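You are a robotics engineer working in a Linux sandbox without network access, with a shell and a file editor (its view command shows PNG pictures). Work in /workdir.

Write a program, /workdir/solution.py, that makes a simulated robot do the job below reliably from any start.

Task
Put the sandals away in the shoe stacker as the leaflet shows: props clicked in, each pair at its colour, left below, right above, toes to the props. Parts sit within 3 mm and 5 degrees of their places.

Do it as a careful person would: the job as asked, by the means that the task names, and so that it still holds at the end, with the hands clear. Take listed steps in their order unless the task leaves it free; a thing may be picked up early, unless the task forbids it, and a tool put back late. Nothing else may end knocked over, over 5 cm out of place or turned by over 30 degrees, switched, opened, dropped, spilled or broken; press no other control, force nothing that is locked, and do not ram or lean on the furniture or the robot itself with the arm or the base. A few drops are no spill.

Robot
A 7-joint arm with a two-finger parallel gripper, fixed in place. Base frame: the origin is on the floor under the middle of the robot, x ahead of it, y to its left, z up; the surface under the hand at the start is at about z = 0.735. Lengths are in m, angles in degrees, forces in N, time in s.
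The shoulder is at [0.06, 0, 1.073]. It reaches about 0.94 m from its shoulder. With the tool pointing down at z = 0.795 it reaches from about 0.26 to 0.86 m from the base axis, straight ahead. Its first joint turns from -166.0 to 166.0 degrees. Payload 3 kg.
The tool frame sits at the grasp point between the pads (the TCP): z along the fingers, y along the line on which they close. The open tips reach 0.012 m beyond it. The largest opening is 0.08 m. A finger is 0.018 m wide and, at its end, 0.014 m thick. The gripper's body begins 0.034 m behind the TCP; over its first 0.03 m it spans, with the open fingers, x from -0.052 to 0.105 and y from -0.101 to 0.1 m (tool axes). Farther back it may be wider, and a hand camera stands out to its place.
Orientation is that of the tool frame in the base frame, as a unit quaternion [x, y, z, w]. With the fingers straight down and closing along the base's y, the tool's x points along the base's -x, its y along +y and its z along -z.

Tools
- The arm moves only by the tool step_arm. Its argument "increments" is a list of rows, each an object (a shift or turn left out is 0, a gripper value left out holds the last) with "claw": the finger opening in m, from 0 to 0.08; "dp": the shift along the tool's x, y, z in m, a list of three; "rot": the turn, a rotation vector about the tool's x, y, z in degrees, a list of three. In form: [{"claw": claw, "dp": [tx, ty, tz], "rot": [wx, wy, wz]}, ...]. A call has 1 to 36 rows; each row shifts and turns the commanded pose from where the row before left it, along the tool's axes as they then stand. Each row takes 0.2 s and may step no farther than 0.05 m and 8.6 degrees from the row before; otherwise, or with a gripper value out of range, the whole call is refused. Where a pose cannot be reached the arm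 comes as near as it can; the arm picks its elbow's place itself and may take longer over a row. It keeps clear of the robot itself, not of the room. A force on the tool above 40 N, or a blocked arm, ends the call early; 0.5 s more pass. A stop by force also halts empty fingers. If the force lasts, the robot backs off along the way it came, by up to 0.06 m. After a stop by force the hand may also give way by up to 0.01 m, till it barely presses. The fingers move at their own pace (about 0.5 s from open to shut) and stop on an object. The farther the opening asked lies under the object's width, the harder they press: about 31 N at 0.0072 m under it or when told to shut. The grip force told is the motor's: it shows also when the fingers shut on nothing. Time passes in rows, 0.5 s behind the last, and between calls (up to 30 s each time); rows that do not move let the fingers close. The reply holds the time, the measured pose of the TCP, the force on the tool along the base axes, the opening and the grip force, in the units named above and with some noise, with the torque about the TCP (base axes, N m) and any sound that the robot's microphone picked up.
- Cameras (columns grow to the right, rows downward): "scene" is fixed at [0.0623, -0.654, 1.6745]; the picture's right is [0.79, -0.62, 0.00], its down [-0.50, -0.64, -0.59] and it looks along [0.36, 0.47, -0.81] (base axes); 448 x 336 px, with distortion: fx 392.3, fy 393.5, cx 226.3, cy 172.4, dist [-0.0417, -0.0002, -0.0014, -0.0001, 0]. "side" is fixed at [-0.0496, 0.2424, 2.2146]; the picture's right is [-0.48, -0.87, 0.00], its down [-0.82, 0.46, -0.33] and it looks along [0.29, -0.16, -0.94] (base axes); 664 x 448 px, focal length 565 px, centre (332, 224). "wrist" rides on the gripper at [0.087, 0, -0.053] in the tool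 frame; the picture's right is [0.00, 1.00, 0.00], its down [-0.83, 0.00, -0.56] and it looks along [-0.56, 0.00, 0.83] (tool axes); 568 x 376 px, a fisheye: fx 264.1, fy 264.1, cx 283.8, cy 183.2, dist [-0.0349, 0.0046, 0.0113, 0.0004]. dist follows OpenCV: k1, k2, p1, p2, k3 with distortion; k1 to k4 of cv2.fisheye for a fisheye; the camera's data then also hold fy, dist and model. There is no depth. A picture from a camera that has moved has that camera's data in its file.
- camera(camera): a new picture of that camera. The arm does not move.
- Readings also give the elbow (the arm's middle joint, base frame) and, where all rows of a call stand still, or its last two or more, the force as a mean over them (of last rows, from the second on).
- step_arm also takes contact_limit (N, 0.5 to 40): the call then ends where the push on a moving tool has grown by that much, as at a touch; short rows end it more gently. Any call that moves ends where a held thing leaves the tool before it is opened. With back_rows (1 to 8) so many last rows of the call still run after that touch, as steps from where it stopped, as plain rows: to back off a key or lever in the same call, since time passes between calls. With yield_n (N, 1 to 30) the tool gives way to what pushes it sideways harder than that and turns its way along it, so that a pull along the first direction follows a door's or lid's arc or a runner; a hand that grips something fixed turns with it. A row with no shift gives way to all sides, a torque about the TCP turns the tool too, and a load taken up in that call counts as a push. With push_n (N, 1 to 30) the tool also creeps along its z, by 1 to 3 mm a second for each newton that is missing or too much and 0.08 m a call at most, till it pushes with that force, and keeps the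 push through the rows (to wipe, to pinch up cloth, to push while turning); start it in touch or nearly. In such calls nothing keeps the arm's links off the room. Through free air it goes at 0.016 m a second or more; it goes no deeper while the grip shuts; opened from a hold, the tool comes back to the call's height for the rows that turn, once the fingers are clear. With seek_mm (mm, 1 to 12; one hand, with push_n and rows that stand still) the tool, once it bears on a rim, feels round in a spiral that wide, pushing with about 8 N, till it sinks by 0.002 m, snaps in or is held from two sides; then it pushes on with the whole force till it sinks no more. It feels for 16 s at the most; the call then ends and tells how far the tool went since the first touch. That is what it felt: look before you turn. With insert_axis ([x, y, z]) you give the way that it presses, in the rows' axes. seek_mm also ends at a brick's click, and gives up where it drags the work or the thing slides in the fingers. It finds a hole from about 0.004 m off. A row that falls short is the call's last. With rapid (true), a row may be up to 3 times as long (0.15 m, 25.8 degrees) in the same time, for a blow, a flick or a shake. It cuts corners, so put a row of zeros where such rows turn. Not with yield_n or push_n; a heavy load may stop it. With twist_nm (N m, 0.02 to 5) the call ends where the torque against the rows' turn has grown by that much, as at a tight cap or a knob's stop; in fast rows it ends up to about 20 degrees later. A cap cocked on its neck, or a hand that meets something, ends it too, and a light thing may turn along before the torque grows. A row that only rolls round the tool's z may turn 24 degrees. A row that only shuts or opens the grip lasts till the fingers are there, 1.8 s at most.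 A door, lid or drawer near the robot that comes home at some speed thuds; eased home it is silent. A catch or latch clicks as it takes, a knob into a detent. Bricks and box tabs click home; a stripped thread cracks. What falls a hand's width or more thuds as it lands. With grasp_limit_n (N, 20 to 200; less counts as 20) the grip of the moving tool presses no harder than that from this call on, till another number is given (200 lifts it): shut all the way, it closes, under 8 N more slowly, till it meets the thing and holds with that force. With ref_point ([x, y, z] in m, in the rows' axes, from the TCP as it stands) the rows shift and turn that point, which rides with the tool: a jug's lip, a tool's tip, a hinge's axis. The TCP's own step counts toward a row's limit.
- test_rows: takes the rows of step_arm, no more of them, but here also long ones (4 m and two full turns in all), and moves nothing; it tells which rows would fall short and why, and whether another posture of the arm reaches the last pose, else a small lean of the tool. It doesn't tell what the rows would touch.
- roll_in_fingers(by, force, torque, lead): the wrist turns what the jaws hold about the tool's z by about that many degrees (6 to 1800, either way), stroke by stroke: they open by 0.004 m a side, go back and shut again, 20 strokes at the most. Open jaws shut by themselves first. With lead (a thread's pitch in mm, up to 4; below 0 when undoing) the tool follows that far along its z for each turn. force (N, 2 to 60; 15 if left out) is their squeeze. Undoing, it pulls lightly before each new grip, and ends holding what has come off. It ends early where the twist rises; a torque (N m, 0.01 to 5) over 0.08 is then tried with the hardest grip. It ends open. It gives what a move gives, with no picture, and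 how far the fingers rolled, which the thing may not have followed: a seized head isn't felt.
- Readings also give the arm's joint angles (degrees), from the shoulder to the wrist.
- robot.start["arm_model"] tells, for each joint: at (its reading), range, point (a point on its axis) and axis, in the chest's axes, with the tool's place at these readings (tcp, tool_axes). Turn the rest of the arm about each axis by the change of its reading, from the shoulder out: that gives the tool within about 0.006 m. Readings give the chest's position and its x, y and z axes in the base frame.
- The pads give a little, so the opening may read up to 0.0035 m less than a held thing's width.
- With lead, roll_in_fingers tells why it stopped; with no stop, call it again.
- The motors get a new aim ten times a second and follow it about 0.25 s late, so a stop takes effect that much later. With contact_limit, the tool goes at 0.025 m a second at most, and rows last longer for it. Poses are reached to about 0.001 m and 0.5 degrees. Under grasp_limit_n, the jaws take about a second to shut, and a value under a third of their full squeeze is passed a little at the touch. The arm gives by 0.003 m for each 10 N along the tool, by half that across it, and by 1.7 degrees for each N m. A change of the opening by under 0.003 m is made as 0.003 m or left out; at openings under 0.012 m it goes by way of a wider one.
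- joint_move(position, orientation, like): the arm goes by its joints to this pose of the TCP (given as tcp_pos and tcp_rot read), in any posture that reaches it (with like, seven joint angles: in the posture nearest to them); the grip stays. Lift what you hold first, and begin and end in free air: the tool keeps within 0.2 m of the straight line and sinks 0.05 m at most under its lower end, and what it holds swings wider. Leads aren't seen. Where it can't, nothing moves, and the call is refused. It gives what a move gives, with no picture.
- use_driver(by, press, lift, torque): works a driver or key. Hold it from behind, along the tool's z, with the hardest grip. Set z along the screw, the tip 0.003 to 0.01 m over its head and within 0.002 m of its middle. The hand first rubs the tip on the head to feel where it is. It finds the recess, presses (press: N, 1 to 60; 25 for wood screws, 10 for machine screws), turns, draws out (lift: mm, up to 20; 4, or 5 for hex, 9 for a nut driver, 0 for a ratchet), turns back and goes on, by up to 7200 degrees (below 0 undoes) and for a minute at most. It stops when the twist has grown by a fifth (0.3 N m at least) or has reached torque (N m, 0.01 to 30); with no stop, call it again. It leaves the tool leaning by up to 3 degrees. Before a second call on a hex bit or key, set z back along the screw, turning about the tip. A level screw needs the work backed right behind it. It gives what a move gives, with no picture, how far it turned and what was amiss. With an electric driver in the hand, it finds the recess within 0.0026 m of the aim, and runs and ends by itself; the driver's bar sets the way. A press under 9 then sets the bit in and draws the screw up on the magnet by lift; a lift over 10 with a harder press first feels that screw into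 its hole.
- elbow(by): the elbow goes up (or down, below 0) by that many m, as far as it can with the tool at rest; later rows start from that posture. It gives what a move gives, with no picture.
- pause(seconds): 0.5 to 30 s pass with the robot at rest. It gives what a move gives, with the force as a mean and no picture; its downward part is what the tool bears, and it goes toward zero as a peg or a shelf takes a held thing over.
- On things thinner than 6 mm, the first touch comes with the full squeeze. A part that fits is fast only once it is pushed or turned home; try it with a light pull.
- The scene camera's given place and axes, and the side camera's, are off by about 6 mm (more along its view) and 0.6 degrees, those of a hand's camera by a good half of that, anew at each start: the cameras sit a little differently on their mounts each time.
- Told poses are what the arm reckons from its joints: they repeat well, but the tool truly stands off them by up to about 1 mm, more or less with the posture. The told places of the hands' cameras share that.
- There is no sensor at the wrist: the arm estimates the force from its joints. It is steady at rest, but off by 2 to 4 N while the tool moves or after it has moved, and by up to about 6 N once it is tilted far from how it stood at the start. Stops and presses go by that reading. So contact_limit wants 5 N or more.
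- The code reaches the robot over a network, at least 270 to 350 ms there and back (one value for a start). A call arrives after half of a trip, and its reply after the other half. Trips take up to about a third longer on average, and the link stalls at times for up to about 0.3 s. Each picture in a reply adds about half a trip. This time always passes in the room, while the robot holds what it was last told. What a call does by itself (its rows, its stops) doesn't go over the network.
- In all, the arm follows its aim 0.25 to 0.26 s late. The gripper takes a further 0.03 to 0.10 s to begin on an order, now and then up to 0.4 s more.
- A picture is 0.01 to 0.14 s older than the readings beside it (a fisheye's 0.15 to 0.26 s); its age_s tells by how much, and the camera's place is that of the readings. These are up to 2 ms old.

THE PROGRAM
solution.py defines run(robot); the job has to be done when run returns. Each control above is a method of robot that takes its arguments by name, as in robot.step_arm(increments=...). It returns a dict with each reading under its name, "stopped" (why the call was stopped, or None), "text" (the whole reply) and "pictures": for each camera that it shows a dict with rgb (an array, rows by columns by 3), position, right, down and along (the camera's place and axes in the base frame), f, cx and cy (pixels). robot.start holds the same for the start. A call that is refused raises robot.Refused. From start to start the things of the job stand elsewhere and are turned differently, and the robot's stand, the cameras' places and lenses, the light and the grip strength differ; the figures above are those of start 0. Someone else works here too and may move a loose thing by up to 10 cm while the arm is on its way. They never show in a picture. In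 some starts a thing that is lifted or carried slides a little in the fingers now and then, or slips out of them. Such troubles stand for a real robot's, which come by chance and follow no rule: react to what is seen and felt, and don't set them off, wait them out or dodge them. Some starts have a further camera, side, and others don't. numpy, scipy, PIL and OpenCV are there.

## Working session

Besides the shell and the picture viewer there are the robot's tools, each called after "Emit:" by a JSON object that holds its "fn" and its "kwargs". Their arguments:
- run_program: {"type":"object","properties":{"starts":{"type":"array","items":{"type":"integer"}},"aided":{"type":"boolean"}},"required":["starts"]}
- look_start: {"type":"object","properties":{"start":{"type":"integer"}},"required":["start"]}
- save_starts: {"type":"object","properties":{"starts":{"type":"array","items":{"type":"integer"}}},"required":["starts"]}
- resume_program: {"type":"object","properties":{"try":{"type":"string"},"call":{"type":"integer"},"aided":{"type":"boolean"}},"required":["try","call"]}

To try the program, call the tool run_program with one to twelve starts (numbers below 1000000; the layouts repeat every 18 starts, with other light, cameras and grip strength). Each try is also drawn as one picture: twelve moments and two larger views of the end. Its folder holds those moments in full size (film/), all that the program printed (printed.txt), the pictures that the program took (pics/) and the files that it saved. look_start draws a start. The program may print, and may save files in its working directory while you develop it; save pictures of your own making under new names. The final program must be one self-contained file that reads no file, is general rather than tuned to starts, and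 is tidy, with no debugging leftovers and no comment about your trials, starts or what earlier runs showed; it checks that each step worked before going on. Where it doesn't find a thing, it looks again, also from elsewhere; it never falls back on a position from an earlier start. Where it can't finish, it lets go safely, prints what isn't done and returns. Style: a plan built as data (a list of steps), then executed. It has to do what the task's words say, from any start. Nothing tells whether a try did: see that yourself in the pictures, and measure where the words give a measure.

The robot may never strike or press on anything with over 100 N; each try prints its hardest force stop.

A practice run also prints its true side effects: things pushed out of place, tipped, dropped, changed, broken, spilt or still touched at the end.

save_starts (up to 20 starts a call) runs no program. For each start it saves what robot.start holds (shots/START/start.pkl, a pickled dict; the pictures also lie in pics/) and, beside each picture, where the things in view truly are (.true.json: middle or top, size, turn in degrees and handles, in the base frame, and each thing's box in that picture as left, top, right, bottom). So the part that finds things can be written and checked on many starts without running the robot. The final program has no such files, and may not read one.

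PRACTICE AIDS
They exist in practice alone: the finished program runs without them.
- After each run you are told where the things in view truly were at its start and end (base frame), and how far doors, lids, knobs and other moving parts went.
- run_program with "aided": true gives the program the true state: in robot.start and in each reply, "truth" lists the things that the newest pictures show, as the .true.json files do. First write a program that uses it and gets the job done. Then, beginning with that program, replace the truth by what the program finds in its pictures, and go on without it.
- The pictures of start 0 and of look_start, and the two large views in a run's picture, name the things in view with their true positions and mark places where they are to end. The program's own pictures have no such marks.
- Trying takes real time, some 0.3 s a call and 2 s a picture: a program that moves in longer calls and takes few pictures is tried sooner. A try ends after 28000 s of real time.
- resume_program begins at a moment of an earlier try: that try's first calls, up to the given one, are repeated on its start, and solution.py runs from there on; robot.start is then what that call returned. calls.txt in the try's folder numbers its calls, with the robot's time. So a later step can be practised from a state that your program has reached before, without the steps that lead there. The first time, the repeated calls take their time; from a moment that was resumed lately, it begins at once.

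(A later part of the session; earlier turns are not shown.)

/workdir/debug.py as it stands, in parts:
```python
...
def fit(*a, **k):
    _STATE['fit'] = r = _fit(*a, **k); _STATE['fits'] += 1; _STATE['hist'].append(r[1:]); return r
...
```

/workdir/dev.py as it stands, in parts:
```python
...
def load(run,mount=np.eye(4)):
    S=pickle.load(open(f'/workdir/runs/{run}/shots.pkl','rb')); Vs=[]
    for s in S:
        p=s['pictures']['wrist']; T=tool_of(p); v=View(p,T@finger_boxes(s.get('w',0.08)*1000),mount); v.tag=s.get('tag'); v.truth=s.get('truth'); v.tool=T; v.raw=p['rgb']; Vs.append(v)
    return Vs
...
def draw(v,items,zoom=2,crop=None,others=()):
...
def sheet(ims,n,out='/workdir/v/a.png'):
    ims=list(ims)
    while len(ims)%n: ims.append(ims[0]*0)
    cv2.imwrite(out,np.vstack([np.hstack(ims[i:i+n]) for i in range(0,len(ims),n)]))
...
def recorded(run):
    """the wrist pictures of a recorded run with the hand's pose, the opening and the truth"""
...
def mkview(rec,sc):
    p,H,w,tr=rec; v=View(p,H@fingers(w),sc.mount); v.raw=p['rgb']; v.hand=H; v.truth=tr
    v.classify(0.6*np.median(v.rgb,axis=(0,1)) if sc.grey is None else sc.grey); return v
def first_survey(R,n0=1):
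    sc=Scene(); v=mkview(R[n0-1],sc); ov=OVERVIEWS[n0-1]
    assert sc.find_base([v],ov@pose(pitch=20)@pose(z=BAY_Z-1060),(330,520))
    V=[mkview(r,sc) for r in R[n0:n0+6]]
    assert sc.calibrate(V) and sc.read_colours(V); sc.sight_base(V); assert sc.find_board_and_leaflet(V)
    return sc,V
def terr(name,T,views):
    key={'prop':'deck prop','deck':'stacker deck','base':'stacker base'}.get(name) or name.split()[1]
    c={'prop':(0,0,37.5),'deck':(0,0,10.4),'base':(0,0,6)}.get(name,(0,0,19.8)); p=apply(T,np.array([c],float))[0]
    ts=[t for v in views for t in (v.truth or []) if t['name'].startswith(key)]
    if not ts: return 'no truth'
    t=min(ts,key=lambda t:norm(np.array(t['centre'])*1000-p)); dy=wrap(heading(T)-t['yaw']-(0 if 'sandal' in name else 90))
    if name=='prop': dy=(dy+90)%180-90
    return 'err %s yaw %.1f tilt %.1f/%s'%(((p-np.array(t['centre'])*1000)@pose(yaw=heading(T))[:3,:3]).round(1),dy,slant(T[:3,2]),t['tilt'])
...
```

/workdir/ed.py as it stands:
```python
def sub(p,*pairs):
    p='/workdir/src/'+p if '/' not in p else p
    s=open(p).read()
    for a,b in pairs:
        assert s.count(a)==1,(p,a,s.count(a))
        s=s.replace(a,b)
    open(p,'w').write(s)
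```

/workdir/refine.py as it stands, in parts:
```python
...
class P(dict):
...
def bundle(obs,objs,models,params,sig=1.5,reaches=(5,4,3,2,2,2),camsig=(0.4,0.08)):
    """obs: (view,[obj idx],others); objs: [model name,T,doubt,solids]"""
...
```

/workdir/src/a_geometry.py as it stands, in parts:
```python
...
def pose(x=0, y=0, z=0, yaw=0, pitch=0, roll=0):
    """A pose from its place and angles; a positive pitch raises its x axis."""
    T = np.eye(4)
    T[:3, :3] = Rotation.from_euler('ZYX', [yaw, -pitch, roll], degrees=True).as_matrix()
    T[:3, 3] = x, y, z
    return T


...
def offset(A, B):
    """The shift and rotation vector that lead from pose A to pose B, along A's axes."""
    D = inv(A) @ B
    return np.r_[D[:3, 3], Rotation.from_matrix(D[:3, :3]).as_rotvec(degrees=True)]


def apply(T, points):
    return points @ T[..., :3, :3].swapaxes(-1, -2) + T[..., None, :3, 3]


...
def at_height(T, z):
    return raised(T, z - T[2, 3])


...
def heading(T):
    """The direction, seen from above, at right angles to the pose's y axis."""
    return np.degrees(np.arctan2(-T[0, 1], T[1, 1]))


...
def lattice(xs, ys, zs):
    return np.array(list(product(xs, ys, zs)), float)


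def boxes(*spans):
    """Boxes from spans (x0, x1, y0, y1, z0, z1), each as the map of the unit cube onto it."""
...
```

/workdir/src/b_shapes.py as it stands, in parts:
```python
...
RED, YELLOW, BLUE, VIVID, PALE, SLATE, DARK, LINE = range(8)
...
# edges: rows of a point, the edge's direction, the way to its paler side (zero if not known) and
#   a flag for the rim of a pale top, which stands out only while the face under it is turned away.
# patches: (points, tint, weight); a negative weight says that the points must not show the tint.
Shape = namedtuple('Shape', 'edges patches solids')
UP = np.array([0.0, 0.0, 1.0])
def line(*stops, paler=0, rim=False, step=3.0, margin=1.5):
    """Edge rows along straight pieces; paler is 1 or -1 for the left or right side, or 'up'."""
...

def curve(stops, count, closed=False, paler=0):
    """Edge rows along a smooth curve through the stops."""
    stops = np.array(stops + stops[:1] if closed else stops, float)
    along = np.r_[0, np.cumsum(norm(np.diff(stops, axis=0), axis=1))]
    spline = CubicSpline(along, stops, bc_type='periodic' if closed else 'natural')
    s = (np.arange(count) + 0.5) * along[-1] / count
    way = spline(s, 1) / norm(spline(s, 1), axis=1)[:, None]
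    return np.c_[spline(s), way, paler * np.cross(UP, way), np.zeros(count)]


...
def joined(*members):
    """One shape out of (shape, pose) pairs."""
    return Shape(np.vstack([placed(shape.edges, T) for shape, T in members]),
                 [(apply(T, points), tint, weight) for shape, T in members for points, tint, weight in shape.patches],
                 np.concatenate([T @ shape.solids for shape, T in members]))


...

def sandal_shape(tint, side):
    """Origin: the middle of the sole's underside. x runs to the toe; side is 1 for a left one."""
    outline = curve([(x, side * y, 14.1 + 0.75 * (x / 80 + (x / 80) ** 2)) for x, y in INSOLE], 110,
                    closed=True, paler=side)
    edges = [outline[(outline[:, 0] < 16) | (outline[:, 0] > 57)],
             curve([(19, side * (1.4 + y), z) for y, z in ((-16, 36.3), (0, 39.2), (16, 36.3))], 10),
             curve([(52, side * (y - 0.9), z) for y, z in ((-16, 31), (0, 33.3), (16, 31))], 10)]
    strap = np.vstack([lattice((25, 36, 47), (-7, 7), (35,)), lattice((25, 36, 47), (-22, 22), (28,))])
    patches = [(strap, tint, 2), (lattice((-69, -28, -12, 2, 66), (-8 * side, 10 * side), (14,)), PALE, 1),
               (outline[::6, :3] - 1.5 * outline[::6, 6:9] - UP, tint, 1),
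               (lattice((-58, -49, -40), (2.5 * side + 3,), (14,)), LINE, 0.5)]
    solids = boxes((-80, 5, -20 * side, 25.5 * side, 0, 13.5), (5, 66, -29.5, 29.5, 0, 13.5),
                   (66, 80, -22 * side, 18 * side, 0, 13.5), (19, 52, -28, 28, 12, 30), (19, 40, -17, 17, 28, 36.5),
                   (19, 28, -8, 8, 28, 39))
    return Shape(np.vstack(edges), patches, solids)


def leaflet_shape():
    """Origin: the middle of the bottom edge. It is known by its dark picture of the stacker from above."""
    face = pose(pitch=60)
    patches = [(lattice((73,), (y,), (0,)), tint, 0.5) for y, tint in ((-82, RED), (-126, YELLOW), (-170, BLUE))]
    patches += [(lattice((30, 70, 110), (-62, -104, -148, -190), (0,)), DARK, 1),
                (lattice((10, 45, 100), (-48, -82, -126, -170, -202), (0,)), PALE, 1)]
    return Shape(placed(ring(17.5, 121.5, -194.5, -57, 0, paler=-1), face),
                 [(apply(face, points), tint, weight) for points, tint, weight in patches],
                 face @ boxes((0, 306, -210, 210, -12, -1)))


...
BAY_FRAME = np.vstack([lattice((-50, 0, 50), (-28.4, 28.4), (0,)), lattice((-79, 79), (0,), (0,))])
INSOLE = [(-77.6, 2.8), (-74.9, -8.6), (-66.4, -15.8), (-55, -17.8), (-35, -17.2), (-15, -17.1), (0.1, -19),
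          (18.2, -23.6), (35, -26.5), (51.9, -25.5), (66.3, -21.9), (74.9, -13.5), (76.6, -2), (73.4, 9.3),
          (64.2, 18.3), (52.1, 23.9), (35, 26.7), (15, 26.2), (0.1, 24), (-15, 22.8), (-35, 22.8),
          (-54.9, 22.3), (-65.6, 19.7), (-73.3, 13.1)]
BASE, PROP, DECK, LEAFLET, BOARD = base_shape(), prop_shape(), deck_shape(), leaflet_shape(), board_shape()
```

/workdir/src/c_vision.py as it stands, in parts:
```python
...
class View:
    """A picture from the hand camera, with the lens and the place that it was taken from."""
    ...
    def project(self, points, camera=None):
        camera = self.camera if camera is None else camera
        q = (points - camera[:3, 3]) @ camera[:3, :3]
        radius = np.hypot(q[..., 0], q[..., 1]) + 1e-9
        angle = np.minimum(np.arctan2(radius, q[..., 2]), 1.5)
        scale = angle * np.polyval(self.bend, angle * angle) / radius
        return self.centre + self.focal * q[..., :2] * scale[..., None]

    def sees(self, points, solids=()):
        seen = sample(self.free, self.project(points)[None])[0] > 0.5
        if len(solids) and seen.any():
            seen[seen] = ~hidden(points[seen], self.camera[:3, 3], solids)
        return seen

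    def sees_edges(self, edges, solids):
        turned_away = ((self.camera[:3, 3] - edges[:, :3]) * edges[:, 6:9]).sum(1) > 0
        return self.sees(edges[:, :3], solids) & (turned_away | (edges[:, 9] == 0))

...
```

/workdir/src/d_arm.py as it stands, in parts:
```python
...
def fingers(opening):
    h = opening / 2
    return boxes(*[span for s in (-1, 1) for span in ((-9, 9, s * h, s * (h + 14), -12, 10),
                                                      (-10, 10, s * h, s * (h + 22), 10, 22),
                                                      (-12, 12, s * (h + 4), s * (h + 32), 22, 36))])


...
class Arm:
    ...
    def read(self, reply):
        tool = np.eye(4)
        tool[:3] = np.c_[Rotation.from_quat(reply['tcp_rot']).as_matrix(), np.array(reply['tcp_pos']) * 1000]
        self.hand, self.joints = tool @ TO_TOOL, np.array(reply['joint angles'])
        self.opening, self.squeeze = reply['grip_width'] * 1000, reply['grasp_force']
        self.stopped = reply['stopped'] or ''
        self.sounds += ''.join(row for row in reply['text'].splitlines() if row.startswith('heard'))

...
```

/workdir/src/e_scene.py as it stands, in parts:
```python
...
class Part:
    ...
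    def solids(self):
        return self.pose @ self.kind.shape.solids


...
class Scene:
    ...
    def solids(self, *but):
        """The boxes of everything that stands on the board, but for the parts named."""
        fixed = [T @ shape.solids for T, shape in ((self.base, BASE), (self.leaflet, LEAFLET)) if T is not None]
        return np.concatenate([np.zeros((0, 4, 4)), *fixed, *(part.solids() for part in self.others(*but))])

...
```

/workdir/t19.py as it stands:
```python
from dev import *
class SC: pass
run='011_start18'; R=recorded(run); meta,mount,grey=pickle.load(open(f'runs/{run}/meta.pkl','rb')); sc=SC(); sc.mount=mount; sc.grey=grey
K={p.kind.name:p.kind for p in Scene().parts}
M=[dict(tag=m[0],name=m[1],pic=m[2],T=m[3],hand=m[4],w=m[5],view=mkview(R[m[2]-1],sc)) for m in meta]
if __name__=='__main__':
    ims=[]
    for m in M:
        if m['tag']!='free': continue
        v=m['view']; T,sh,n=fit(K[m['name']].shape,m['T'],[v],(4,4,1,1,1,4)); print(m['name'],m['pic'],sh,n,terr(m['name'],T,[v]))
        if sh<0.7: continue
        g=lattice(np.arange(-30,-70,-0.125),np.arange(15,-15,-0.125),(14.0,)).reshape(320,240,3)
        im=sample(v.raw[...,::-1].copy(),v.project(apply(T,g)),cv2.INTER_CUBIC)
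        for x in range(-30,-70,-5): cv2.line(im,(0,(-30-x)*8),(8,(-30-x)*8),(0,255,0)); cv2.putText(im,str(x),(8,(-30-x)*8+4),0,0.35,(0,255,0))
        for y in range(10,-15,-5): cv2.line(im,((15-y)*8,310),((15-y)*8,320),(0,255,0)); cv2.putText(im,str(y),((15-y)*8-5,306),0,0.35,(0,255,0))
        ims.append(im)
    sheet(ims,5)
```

View /workdir/v/a.png

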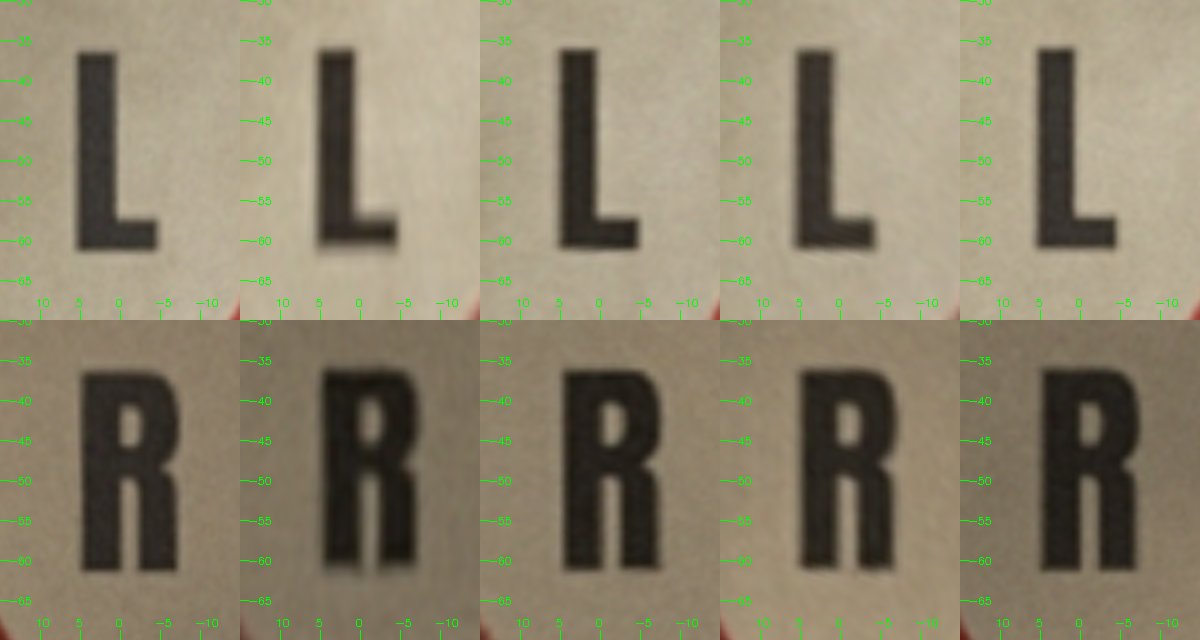

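```bash
cd /workdir; cat > refine2.py <<'E'
from t19 import *
import refine
from refine import P,bundle
def sees_edges(self, edges, solids):
    facing = ((self.camera[:3, 3] - edges[:, :3]) * edges[:, 6:9]).sum(1) * edges[:, 9] >= 0
    return self.sees(edges[:, :3], solids) & facing
View.sees_edges=sees_edges
INS=np.array(INSOLE); NI=np.roll(INS,-1,0)-np.roll(INS,1,0); NI=NI[:,::-1]*(1,-1)/norm(NI,axis=1)[:,None]
KEEP=None
def arch(x,xs,y0,top,d1,d2,side,outward,flag):
    e=curve([(x+xs*(y/24)**2,side*(y0+y),top-d) for y,d in ((-24,d2),(-16,d1),(0,0),(16,d1),(24,d2))],14)
    e[:,6:]=outward,0,0,flag; return e
def sandal_e(p,side):
    global KEEP
    o=curve([(x,side*y,p.z+p.zx*x/80+p.zq*(x/80)**2) for x,y in INS+NI*np.array([p['n%d'%i] for i in range(len(INS))])[:,None]],110,closed=True,paler=side)
    if KEEP is None: KEEP=(o[:,0]<16)|(o[:,0]>57)
    E=[o[KEEP]]
    E+=[arch(p.rx,p.rs,p.ry,p.rz,p.rd,p.re,side,-1,-1),arch(p.rx,p.rs,p.ry,p.rz-p.t,p.rd+p.td,p.re+p.te,side,-1,1),
        arch(p.fx,p.fs,p.fy,p.fz,p.fd,p.fe,side,1,-1),arch(p.fx,p.fs,p.fy,p.fz-p.t,p.fd+p.td,p.fe+p.te,side,1,1)]
    a,b=p.la,p.lb
    if side>0: L=[(a,p.l0),(b,p.l0),(b,p.l2),(p.lc,p.l2),(p.lc,p.l1),(a,p.l1),(a,p.l0)]
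    else: L=[(a,p.r0),(b,p.r0),(b,p.r1),(a-2.5,p.r1),(a,p.r1+3),(a,p.r0)]
    E.append(line(*[(x,y,p.lz) for x,y in L],paler=-1,step=5.5,margin=1.2))
    return np.vstack(E)
sp=P(z=14.1,zx=.75,zq=.75,rx=19,rz=39.2,ry=1,rd=3,re=10,rs=0,fx=52,fz=33.3,fy=0,fd=2.3,fe=8,fs=0,t=3,td=0.5,te=2,la=-36.2,lb=-61.1,lc=-57.2,l0=5.3,l1=0.6,l2=-4.6,r0=4.7,r1=-7.1,lz=14,**{'n%d'%i:0 for i in range(len(INS))})
if __name__=='__main__':
    objs=[];obs=[];idx={}
    def add(key,name,T,v):
        if key not in idx:
            idx[key]=len(objs); T=pose(*T[:3,3],heading(T)); objs.append(['L' if 'left' in name else 'R',at_height(T,743),np.array((3,3,0.4,0.2,0.2,3)),K[name].shape.solids[3:]@np.diag([.93,.9,.9,1])])
        obs.append((v,[idx[key]],()))
    for m in M:
        if m['tag']=='free' and m['pic']>20:
            T,sh,n=fit(K[m['name']].shape,m['T'],[m['view']],(4,4,1,1,1,4)); add(m['name'],m['name'],T,m['view'])
        if m['tag']=='held0':
            v=mkview(R[m['pic']-2],sc); add(m['pic'],m['name'],m['T'],v)
    bundle(obs,objs,{'L':(lambda p:sandal_e(p,1),'s'),'R':(lambda p:sandal_e(p,-1),'s')},{'s':sp},sig=1.5,reaches=(6,5,4,3,2,2,2),camsig=(0.5,0.1))
    pickle.dump(dict(sp),open('sp.pkl','wb'))
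    ims=[draw(v,[(Shape(sandal_e(sp,1 if objs[j][0]=='L' else -1),[],objs[j][3]),objs[j][1])],zoom=3,crop=np.array((80,110))) for v,(j,),_ in [obs[i] for i in (2,3,6)]]
    sheet(ims,3)
E
python3 refine2.py
```

```text
{'R': np.float64(0.11), 'L': np.float64(0.1)}
s z=14.64(0.29) zx=0.74(0.13) zq=0.70(0.12) rx=18.43(0.36) rz=40.00(0.29) ry=1.91(0.27) rd=3.43(0.18) re=10.54(0.32) rs=-0.08(0.17) fx=50.59(0.37) fz=34.94(0.27) fy=-0.46(0.29) fd=2.75(0.14) fe=8.61(0.31) fs=-0.16(0.13) t=2.74(0.24) td=0.35(0.25) te=3.62(0.48) la=-37.03(0.35) lb=-62.09(0.36) lc=-58.10(0.36) l0=5.60(0.27) l1=0.86(0.27) l2=-4.42(0.28) r0=4.61(0.27) r1=-7.14(0.27) lz=14.20(0.28) n0=0.98(0.36) n1=0.58(0.34) n2=0.13(0.29) n3=-0.25(0.27) n4=-0.33(0.27) n5=-0.36(0.26) n6=-0.23(0.27) n7=-0.55(0.30) n8=-1.47(0.95) n9=-0.81(0.30) n10=-0.91(0.32) n11=-1.10(0.37) n12=-1.18(0.39) n13=-0.79(0.36) n14=-0.36(0.31) n15=-0.25(0.30) n16=-0.85(0.91) n17=0.21(0.28) n18=0.32(0.27) n19=0.17(0.27) n20=0.07(0.27) n21=0.24(0.28) n22=0.53(0.30) n23=0.84(0.34)
```

View /workdir/v/a.png

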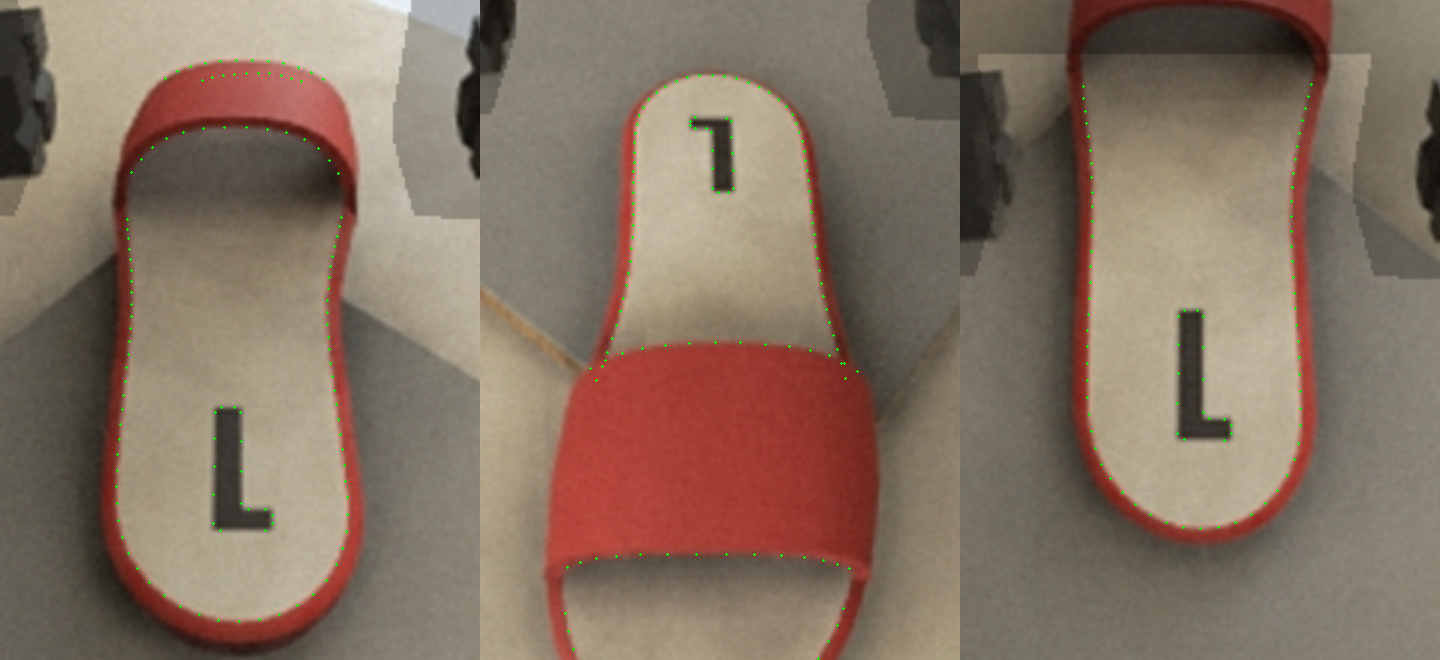

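```bash
cd /workdir; cat > t20.py <<'E'
from refine2 import *
sp=P(pickle.load(open('sp.pkl','rb'))); sandal_e(sp,1)
sh={s:K['left red sandal'].shape._replace(edges=sandal_e(sp,s),solids=boxes((19,50,-28,28,12,28),(19,50,-18,18,26,33.5),(19,34,-12,12,30,38))) for s in (1,-1)}
E=[]
for run in ('010_start0','010_start1','010_start8','011_start18'):
    R=recorded(run); sc,V=first_survey(R)
    seen={}
    for v in V:
        for t in v.truth or []:
            if 'sandal' in t['name']: seen[tuple(t['centre'])]=t
    for t in seen.values():
        T0=pose(t['centre'][0]*1000,t['centre'][1]*1000,743,t['yaw'])
        r=[(fit(sh[s],T0,V,(3,3,1,1,1,3),reaches=(5,3,2,2)),s) for s in (1,-1)]; (T,share,n),s=max(r,key=lambda x:x[0][1])
        o=offset(T0,T); E.append([o[0],o[1]*s,o[2],o[3]*s,o[4],o[5]*s,share,r[0][0][1]+r[1][0][1]-share])
E=np.array(E); print(len(E),E.mean(0),E.std(0))
print((INS+NI*np.array([sp['n%d'%i] for i in range(len(INS))])[:,None]).round(1).tolist())
E
python3 t20.py
```

```text
24 [ 1.78 -1.09 -0.54 -0.05  0.18 -0.03  0.89  0.63] [0.9  0.91 0.36 0.38 0.35 0.28 0.04 0.07]
[[-78.6, 2.9], [-75.4, -8.9], [-66.5, -15.9], [-55.0, -17.5], [-35.0, -16.9], [-15.0, -16.7], [0.1, -18.8], [18.3, -23.1], [35.1, -25.0], [51.8, -24.7], [65.9, -21.1], [73.9, -13.0], [75.4, -2.1], [72.7, 8.9], [64.0, 18.0], [52.0, 23.7], [34.9, 25.8], [15.0, 26.4], [0.1, 24.3], [-15.0, 23.0], [-35.0, 22.9], [-54.9, 22.5], [-65.8, 20.2], [-74.0, 13.6]]
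```

```bash
cd /workdir; python3 - <<'E'
from ed import sub
import re,numpy as np
ins=np.array([[-78.6, 2.9], [-75.4, -8.9], [-66.5, -15.9], [-55.0, -17.5], [-35.0, -16.9], [-15.0, -16.7], [0.1, -18.8], [18.3, -23.1], [35.1, -25.0], [51.8, -24.7], [65.9, -21.1], [73.9, -13.0], [75.4, -2.1], [72.7, 8.9], [64.0, 18.0], [52.0, 23.7], [34.9, 25.8], [15.0, 26.4], [0.1, 24.3], [-15.0, 23.0], [-35.0, 22.9], [-54.9, 22.5], [-65.8, 20.2], [-74.0, 13.6]])+(1.6,-0.8)
it=['(%g, %g)'%(round(x,1),round(y,1)) for x,y in ins]
txt='INSOLE = ['+',\n          '.join(', '.join(it[i:i+6]) for i in range(0,24,6))+']\n'
s=open('src/b_shapes.py').read()
a=s.index('INSOLE = ['); b=s.index('BASE, PROP, DECK')
s=s[:a]+txt+'''LETTERS = {1: [(-35.4, 4.8), (-60.5, 4.8), (-60.5, -5.2), (-56.5, -5.2), (-56.5, 0.1), (-35.4, 0.1), (-35.4, 4.8)],
           -1: [(-35.4, 5.4), (-60.5, 5.4), (-60.5, -6.3), (-37.9, -6.3), (-35.4, -3.3), (-35.4, 5.4)]}
'''+s[b:]
a=s.index('def sandal_shape'); b=s.index('def leaflet_shape')
s=s[:a]+'''def sandal_shape(tint, side):
    """Origin: the middle of the sole's underside. x runs to the toe; side is 1 for a left one."""
    outline = curve([(x, side * y, 14.1 + 0.72 * (x / 80 + (x / 80) ** 2)) for x, y in INSOLE], 110, closed=True)
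    outline[:, 6:9] = side * np.cross(UP, outline[:, 3:6])
    edges = [outline[(outline[:, 0] < 17) | (outline[:, 0] > 58)],
             line(*[(x, y, 13.7) for x, y in LETTERS[side]], paler=-1, step=5.5, margin=1.2)]
    for x, middle, outward, shows, heights in ((20, 1.1, -1, -1, (39.5, 36.1, 29)), (20, 1.1, -1, 1, (36.8, 33, 22.6)),
                                               (52.2, -1.3, 1, -1, (34.4, 31.7, 25.8)), (52.2, -1.3, 1, 1, (31.7, 28.6, 19.5))):
        edges.append(curve([(x, side * middle + y, heights[k]) for y, k in zip((-24, -16, 0, 16, 24), (2, 1, 0, 1, 2))], 14))
        edges[-1][:, 6:] = outward, 0, 0, shows
    strap = np.vstack([lattice((25, 36, 47), (-7, 7), (35,)), lattice((25, 36, 47), (-22, 22), (28,))])
    patches = [(strap, tint, 2), (lattice((-69, -28, -12, 2, 66), (-9 * side, 9 * side), (14,)), PALE, 1),
               (outline[::6, :3] - 1.5 * outline[::6, 6:9] - UP, tint, 1),
               (lattice((-58, -49, -40), (2.7,), (14,)), LINE, 0.5)]
    solids = boxes((-80, 5, -20.8 * side, 25 * side, 0, 13.5), (5, 66, -29.5, 29.5, 0, 13.5),
                   (66, 80, -22.5 * side, 17.5 * side, 0, 13.5), (20, 52, -28, 28, 12, 27.5),
                   (20, 52, -18, 18, 26, 33), (20, 35, -12, 12, 30, 37.5))
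    return Shape(np.vstack(edges), patches, solids)


'''+s[b:]
open('src/b_shapes.py','w').write(s)
sub('b_shapes.py',('def curve(stops, count, closed=False, paler=0):','def curve(stops, count, closed=False):'),
 ('np.c_[spline(s), way, paler * np.cross(UP, way), np.zeros(count)]','np.c_[spline(s), way, np.zeros((count, 4))]'),
 ("""#   a flag for the rim of a pale top, which stands out only while the face under it is turned away.""","""#   from where it shows: 1 only from its paler side, -1 only from the other, 0 from anywhere."""))
sub('c_vision.py',("""        turned_away = ((self.camera[:3, 3] - edges[:, :3]) * edges[:, 6:9]).sum(1) > 0
        return self.sees(edges[:, :3], solids) & (turned_away | (edges[:, 9] == 0))""","""        on_paler_side = ((self.camera[:3, 3] - edges[:, :3]) * edges[:, 6:9]).sum(1)
        return self.sees(edges[:, :3], solids) & (on_paler_side * edges[:, 9] >= 0)"""))
E
cat > t21.py <<'E'
from t19 import *
for m in M:
    if m['tag']=='free': continue
    v=m['view']; kind=K[m['name']]; side=1 if 'left' in m['name'] else -1
    T=m['T']@pose(-1.6,0.8*side,0.5); load=inv(m['hand'])@T; out=[]
    for s in np.arange(0.6,0.96,0.02):
        sh=joined((kind.shape,np.diag([1,s,1,1])@load))
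        F,share,n=fit(sh,m['hand'],[v],(1.5,1,1.5,1.5,4,1.5),reaches=(10,6,4,3,2,2)); out.append((share,s,n,F))
    best=max(o[0] for o in out); good=[o for o in out if o[0]>best-0.04]; o=good[len(good)//2]
    print(m['pic'],m['tag'],m['name'][:5],'w %.1f s %.2f (%.2f-%.2f) share %.2f n %d'%(m['w'],o[1],good[0][1],good[-1][1],o[0],o[2]),offset(m['hand'],o[3]).round(1),terr(m['name'],o[3]@load,[v]))
E
python3 t21.py
```

```text
21 held0 right w 36.7 s 0.82 (0.82-0.82) share 0.72 n 51 [-0.1 -1.1 -0.2  0.1 -0.4 -0.3] err [-1.7  0.4  0.5] yaw 0.1 tilt 2.2/0
22 held right w 36.0 s 0.72 (0.68-0.72) share 0.30 n 51 [-0.1  0.5  0.6  0.1 -1.2  2.9] err [-3.3 -0.1  7.6] yaw 2.2 tilt 2.5/19
25 held0 right w 34.2 s 0.76 (0.74-0.78) share 1.00 n 55 [ 1.8  0.7 -1.7 -0.2 -1.   0.2] err [-0.  2.  1.] yaw 0.1 tilt 1.9/1
26 held right w 33.0 s 0.76 (0.72-0.78) share 0.99 n 55 [ 1.5  1.  -1.5  0.  -1.   0.6] err [0.1 1.7 0.9] yaw 0.2 tilt 2.2/1
34 held0 left  w 37.2 s 0.82 (0.80-0.84) share 0.99 n 56 [ 1.3 -0.5 -0.5 -0.7  0.1 -0.9] err [ 0.5 -2.4  0.4] yaw -1.4 tilt 0.9/0
35 held left  w 36.5 s 0.82 (0.80-0.84) share 1.00 n 57 [ 0.8 -0.9 -0.3 -0.9  0.5 -0.7] err [ 0.9 -2.3  0.8] yaw -1.2 tilt 0.9/0
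38 held0 left  w 35.8 s 0.76 (0.72-0.78) share 0.55 n 40 [-0.8  0.6 -0.   0.   0.  -0.8] err [-0.1 -2.2  0.2] yaw -0.4 tilt 0.1/0
39 held left  w 36.3 s 0.80 (0.80-0.80) share 0.66 n 40 [-0.4  1.   0.3  0.   0.  -1.1] err [-0.7 -2.9  0.3] yaw -1.1 tilt 0.3/0
42 held0 left  w 34.3 s 0.76 (0.74-0.78) share 1.00 n 56 [ 0.9 -1.  -0.6 -0.5 -0.1 -1.1] err [ 0.8 -2.1  0.5] yaw -0.8 tilt 1.0/0
43 held left  w 33.2 s 0.76 (0.74-0.78) share 1.00 n 56 [ 0.9 -1.2 -0.8 -0.6 -0.1 -1.2] err [ 0.6 -2.   0.7] yaw -0.9 tilt 1.3/0
46 held0 left  w 34.4 s 0.76 (0.74-0.76) share 0.59 n 43 [-1.1  0.7  0.2  0.   0.2 -0.4] err [-0.1 -1.6  0.6] yaw 0.3 tilt 0.2/0
47 held left  w 33.7 s 0.82 (0.80-0.90) share 0.48 n 43 [-0.5 -0.4 -0.1 -0.  -0.5 -1.2] err [-0.5 -1.   0.1] yaw -1.0 tilt 0.7/1
50 held0 left  w 30.0 s 0.68 (0.66-0.70) share 0.99 n 58 [ 0.7 -1.3 -0.4 -0.7  0.9 -1.8] err [ 0.9 -1.6  0.3] yaw -1.7 tilt 0.7/0
51 held left  w 30.0 s 0.68 (0.66-0.68) share 0.98 n 58 [ 0.5 -2.3 -0.3 -0.8  1.1 -1.7] err [ 0.7 -1.5  0.1] yaw -1.9 tilt 0.9/0
54 held0 left  w 29.5 s 0.70 (0.70-0.70) share 0.53 n 45 [ 0.2  1.2  0.3  0.   0.1 -0.3] err [-0.9 -1.5  0.5] yaw -0.2 tilt 0.2/0
55 held left  w 29.1 s 0.70 (0.68-0.72) share 0.51 n 46 [-0.6  1.5 -0.3  0.  -0.7  0.3] err [-4.7 -1.5  0.1] yaw 0.3 tilt 0.8/3
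63 held0 right w 36.0 s 0.78 (0.76-0.80) share 1.00 n 55 [ 0.6 -0.9 -0.4  0.4  0.6  1.6] err [ 1.1 -0.8  0.5] yaw 0.9 tilt 0.4/0
72 held0 right w 36.5 s 0.82 (0.82-0.82) share 0.67 n 49 [-1.1 -0.7  0.2 -0.1  0.5  1. ] err [-1.8  0.2  0.4] yaw -0.1 tilt 0.6/0
73 held right w 36.4 s 0.84 (0.78-0.84) share 0.60 n 49 [-1.2 -0.9  0.2 -0.3  0.4  0.7] err [-1.7 -0.2  0.2] yaw -0.1 tilt 0.6/0
76 held0 right w 33.2 s 0.72 (0.70-0.74) share 0.98 n 54 [-1.1  0.8  1.1  0.7  2.4  1.4] err [-1.5  0.6  1. ] yaw 1.2 tilt 1.5/1
77 held right w 33.0 s 0.70 (0.70-0.70) share 0.59 n 47 [-0.1  1.7  1.6  0.2  4.4  0.1] err [-2.3  1.3  0.9] yaw 0.5 tilt 3.3/5
80 held0 right w 34.2 s 0.76 (0.74-0.76) share 0.72 n 50 [-0.5 -0.4 -0.2  0.2 -0.2  0.4] err [-1.3 -0.3  0.1] yaw -0.2 tilt 1.1/0
81 held right w 33.6 s 0.76 (0.74-0.76) share 0.64 n 52 [ 0.3 -0.4 -0.4  0.2 -0.1  0.7] err [-1.9  0.3  0.1] yaw -0.0 tilt 0.9/0
84 held0 right w 29.8 s 0.66 (0.64-0.68) share 0.98 n 56 [-0.7  1.8  0.5  0.6  1.8  0.8] err [-1.3  0.9  0.7] yaw 1.1 tilt 0.9/0
85 held right w 29.7 s 0.66 (0.64-0.66) share 0.94 n 56 [-1.1  1.9  0.3  0.6  1.9  1.3] err [-1.6  1.   0.2] yaw 1.4 tilt 1.0/0
88 held0 right w 30.1 s 0.72 (0.66-0.72) share 0.58 n 53 [-1.8 -0.3  0.1 -0.2  0.2  1.2] err [-1.8 -0.   0.4] yaw -0.5 tilt 0.5/1
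89 held right w 30.2 s 0.70 (0.66-0.72) share 0.46 n 54 [-0.3  0.4 -0.2  0.1  0.4  1.8] err [-3.2  0.3 -0.2] yaw 0.3 tilt 0.7/1
```

```bash
cd /workdir; cat > t22.py <<'E'
from t19 import *
ims=[]
for m in M:
    if m['pic'] not in (46,80,81,77) or m['tag']=='free': continue
    v=m['view']; kind=K[m['name']]; side=1 if 'left' in m['name'] else -1
    T=m['T']@pose(-1.6,0.8*side,0.5); load=inv(m['hand'])@T
    sh=joined((kind.shape,np.diag([1,m['w']/44.7,1,1])@load))
    F,share,n=fit(sh,m['hand'],[v],(1.5,1,1.5,1.5,4,1.5),reaches=(10,6,4,3,2,2))
    ims.append(draw(v,[(sh,F)],zoom=2,crop=np.array((110,188))))
sheet(ims,4)
E
python3 t22.py
```

```text
(no output)
```

View /workdir/v/a.png

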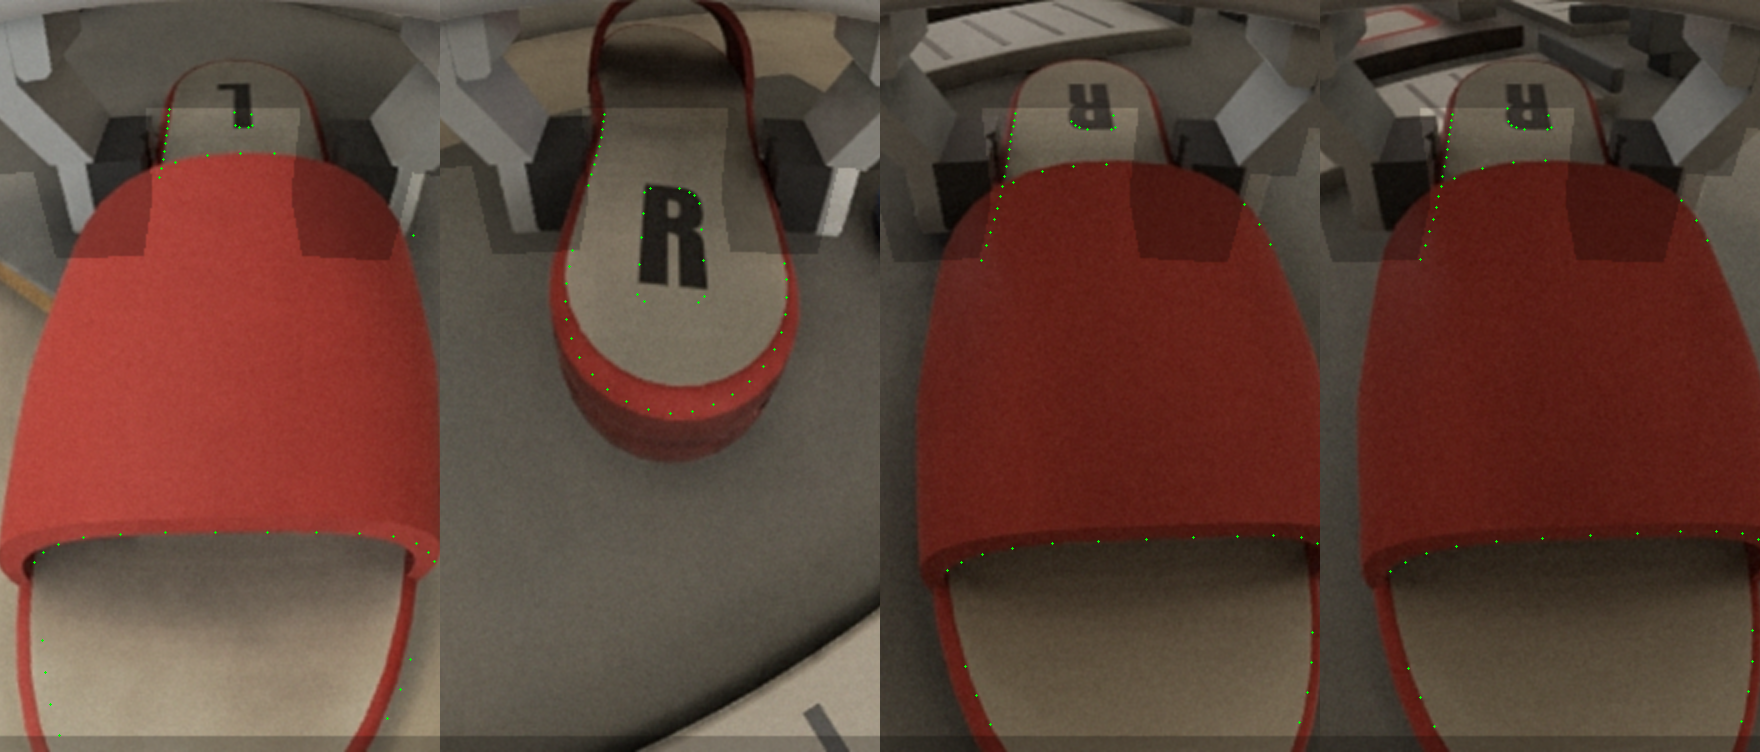

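```bash
cd /workdir; cat > t23.py <<'E'
from t19 import *
ims=[]
def outl(v,im,S,col):
    for b in S:
        q=v.project(apply(b,lattice(*[np.linspace(-1,1,9)]*3))); cv2.polylines(im,[cv2.convexHull((q*2).astype(np.int32))],True,col,1)
R0=recorded('010_start1'); sc0,V0=first_survey(R0)
for rec,s in ((R[61],sc),(R[76],sc),(R0[20],sc0),(R0[39],sc0)):
    v=mkview(rec,s); im=cv2.resize(v.raw[...,::-1],None,fx=2,fy=2)
    outl(v,im,v.hand@fingers(rec[2]),(0,255,0))
    for x in (-30,-34):
        q=v.project(apply(v.hand,lattice((x,),np.linspace(-100,100,60),(34,)))); cv2.polylines(im,[(q*2).astype(np.int32)],False,(0,255,255),1)
    ims.append(im[::-1,::-1][:330,150:-150])
sheet(ims,2)
E
python3 t23.py
```

```text
(no output)
```

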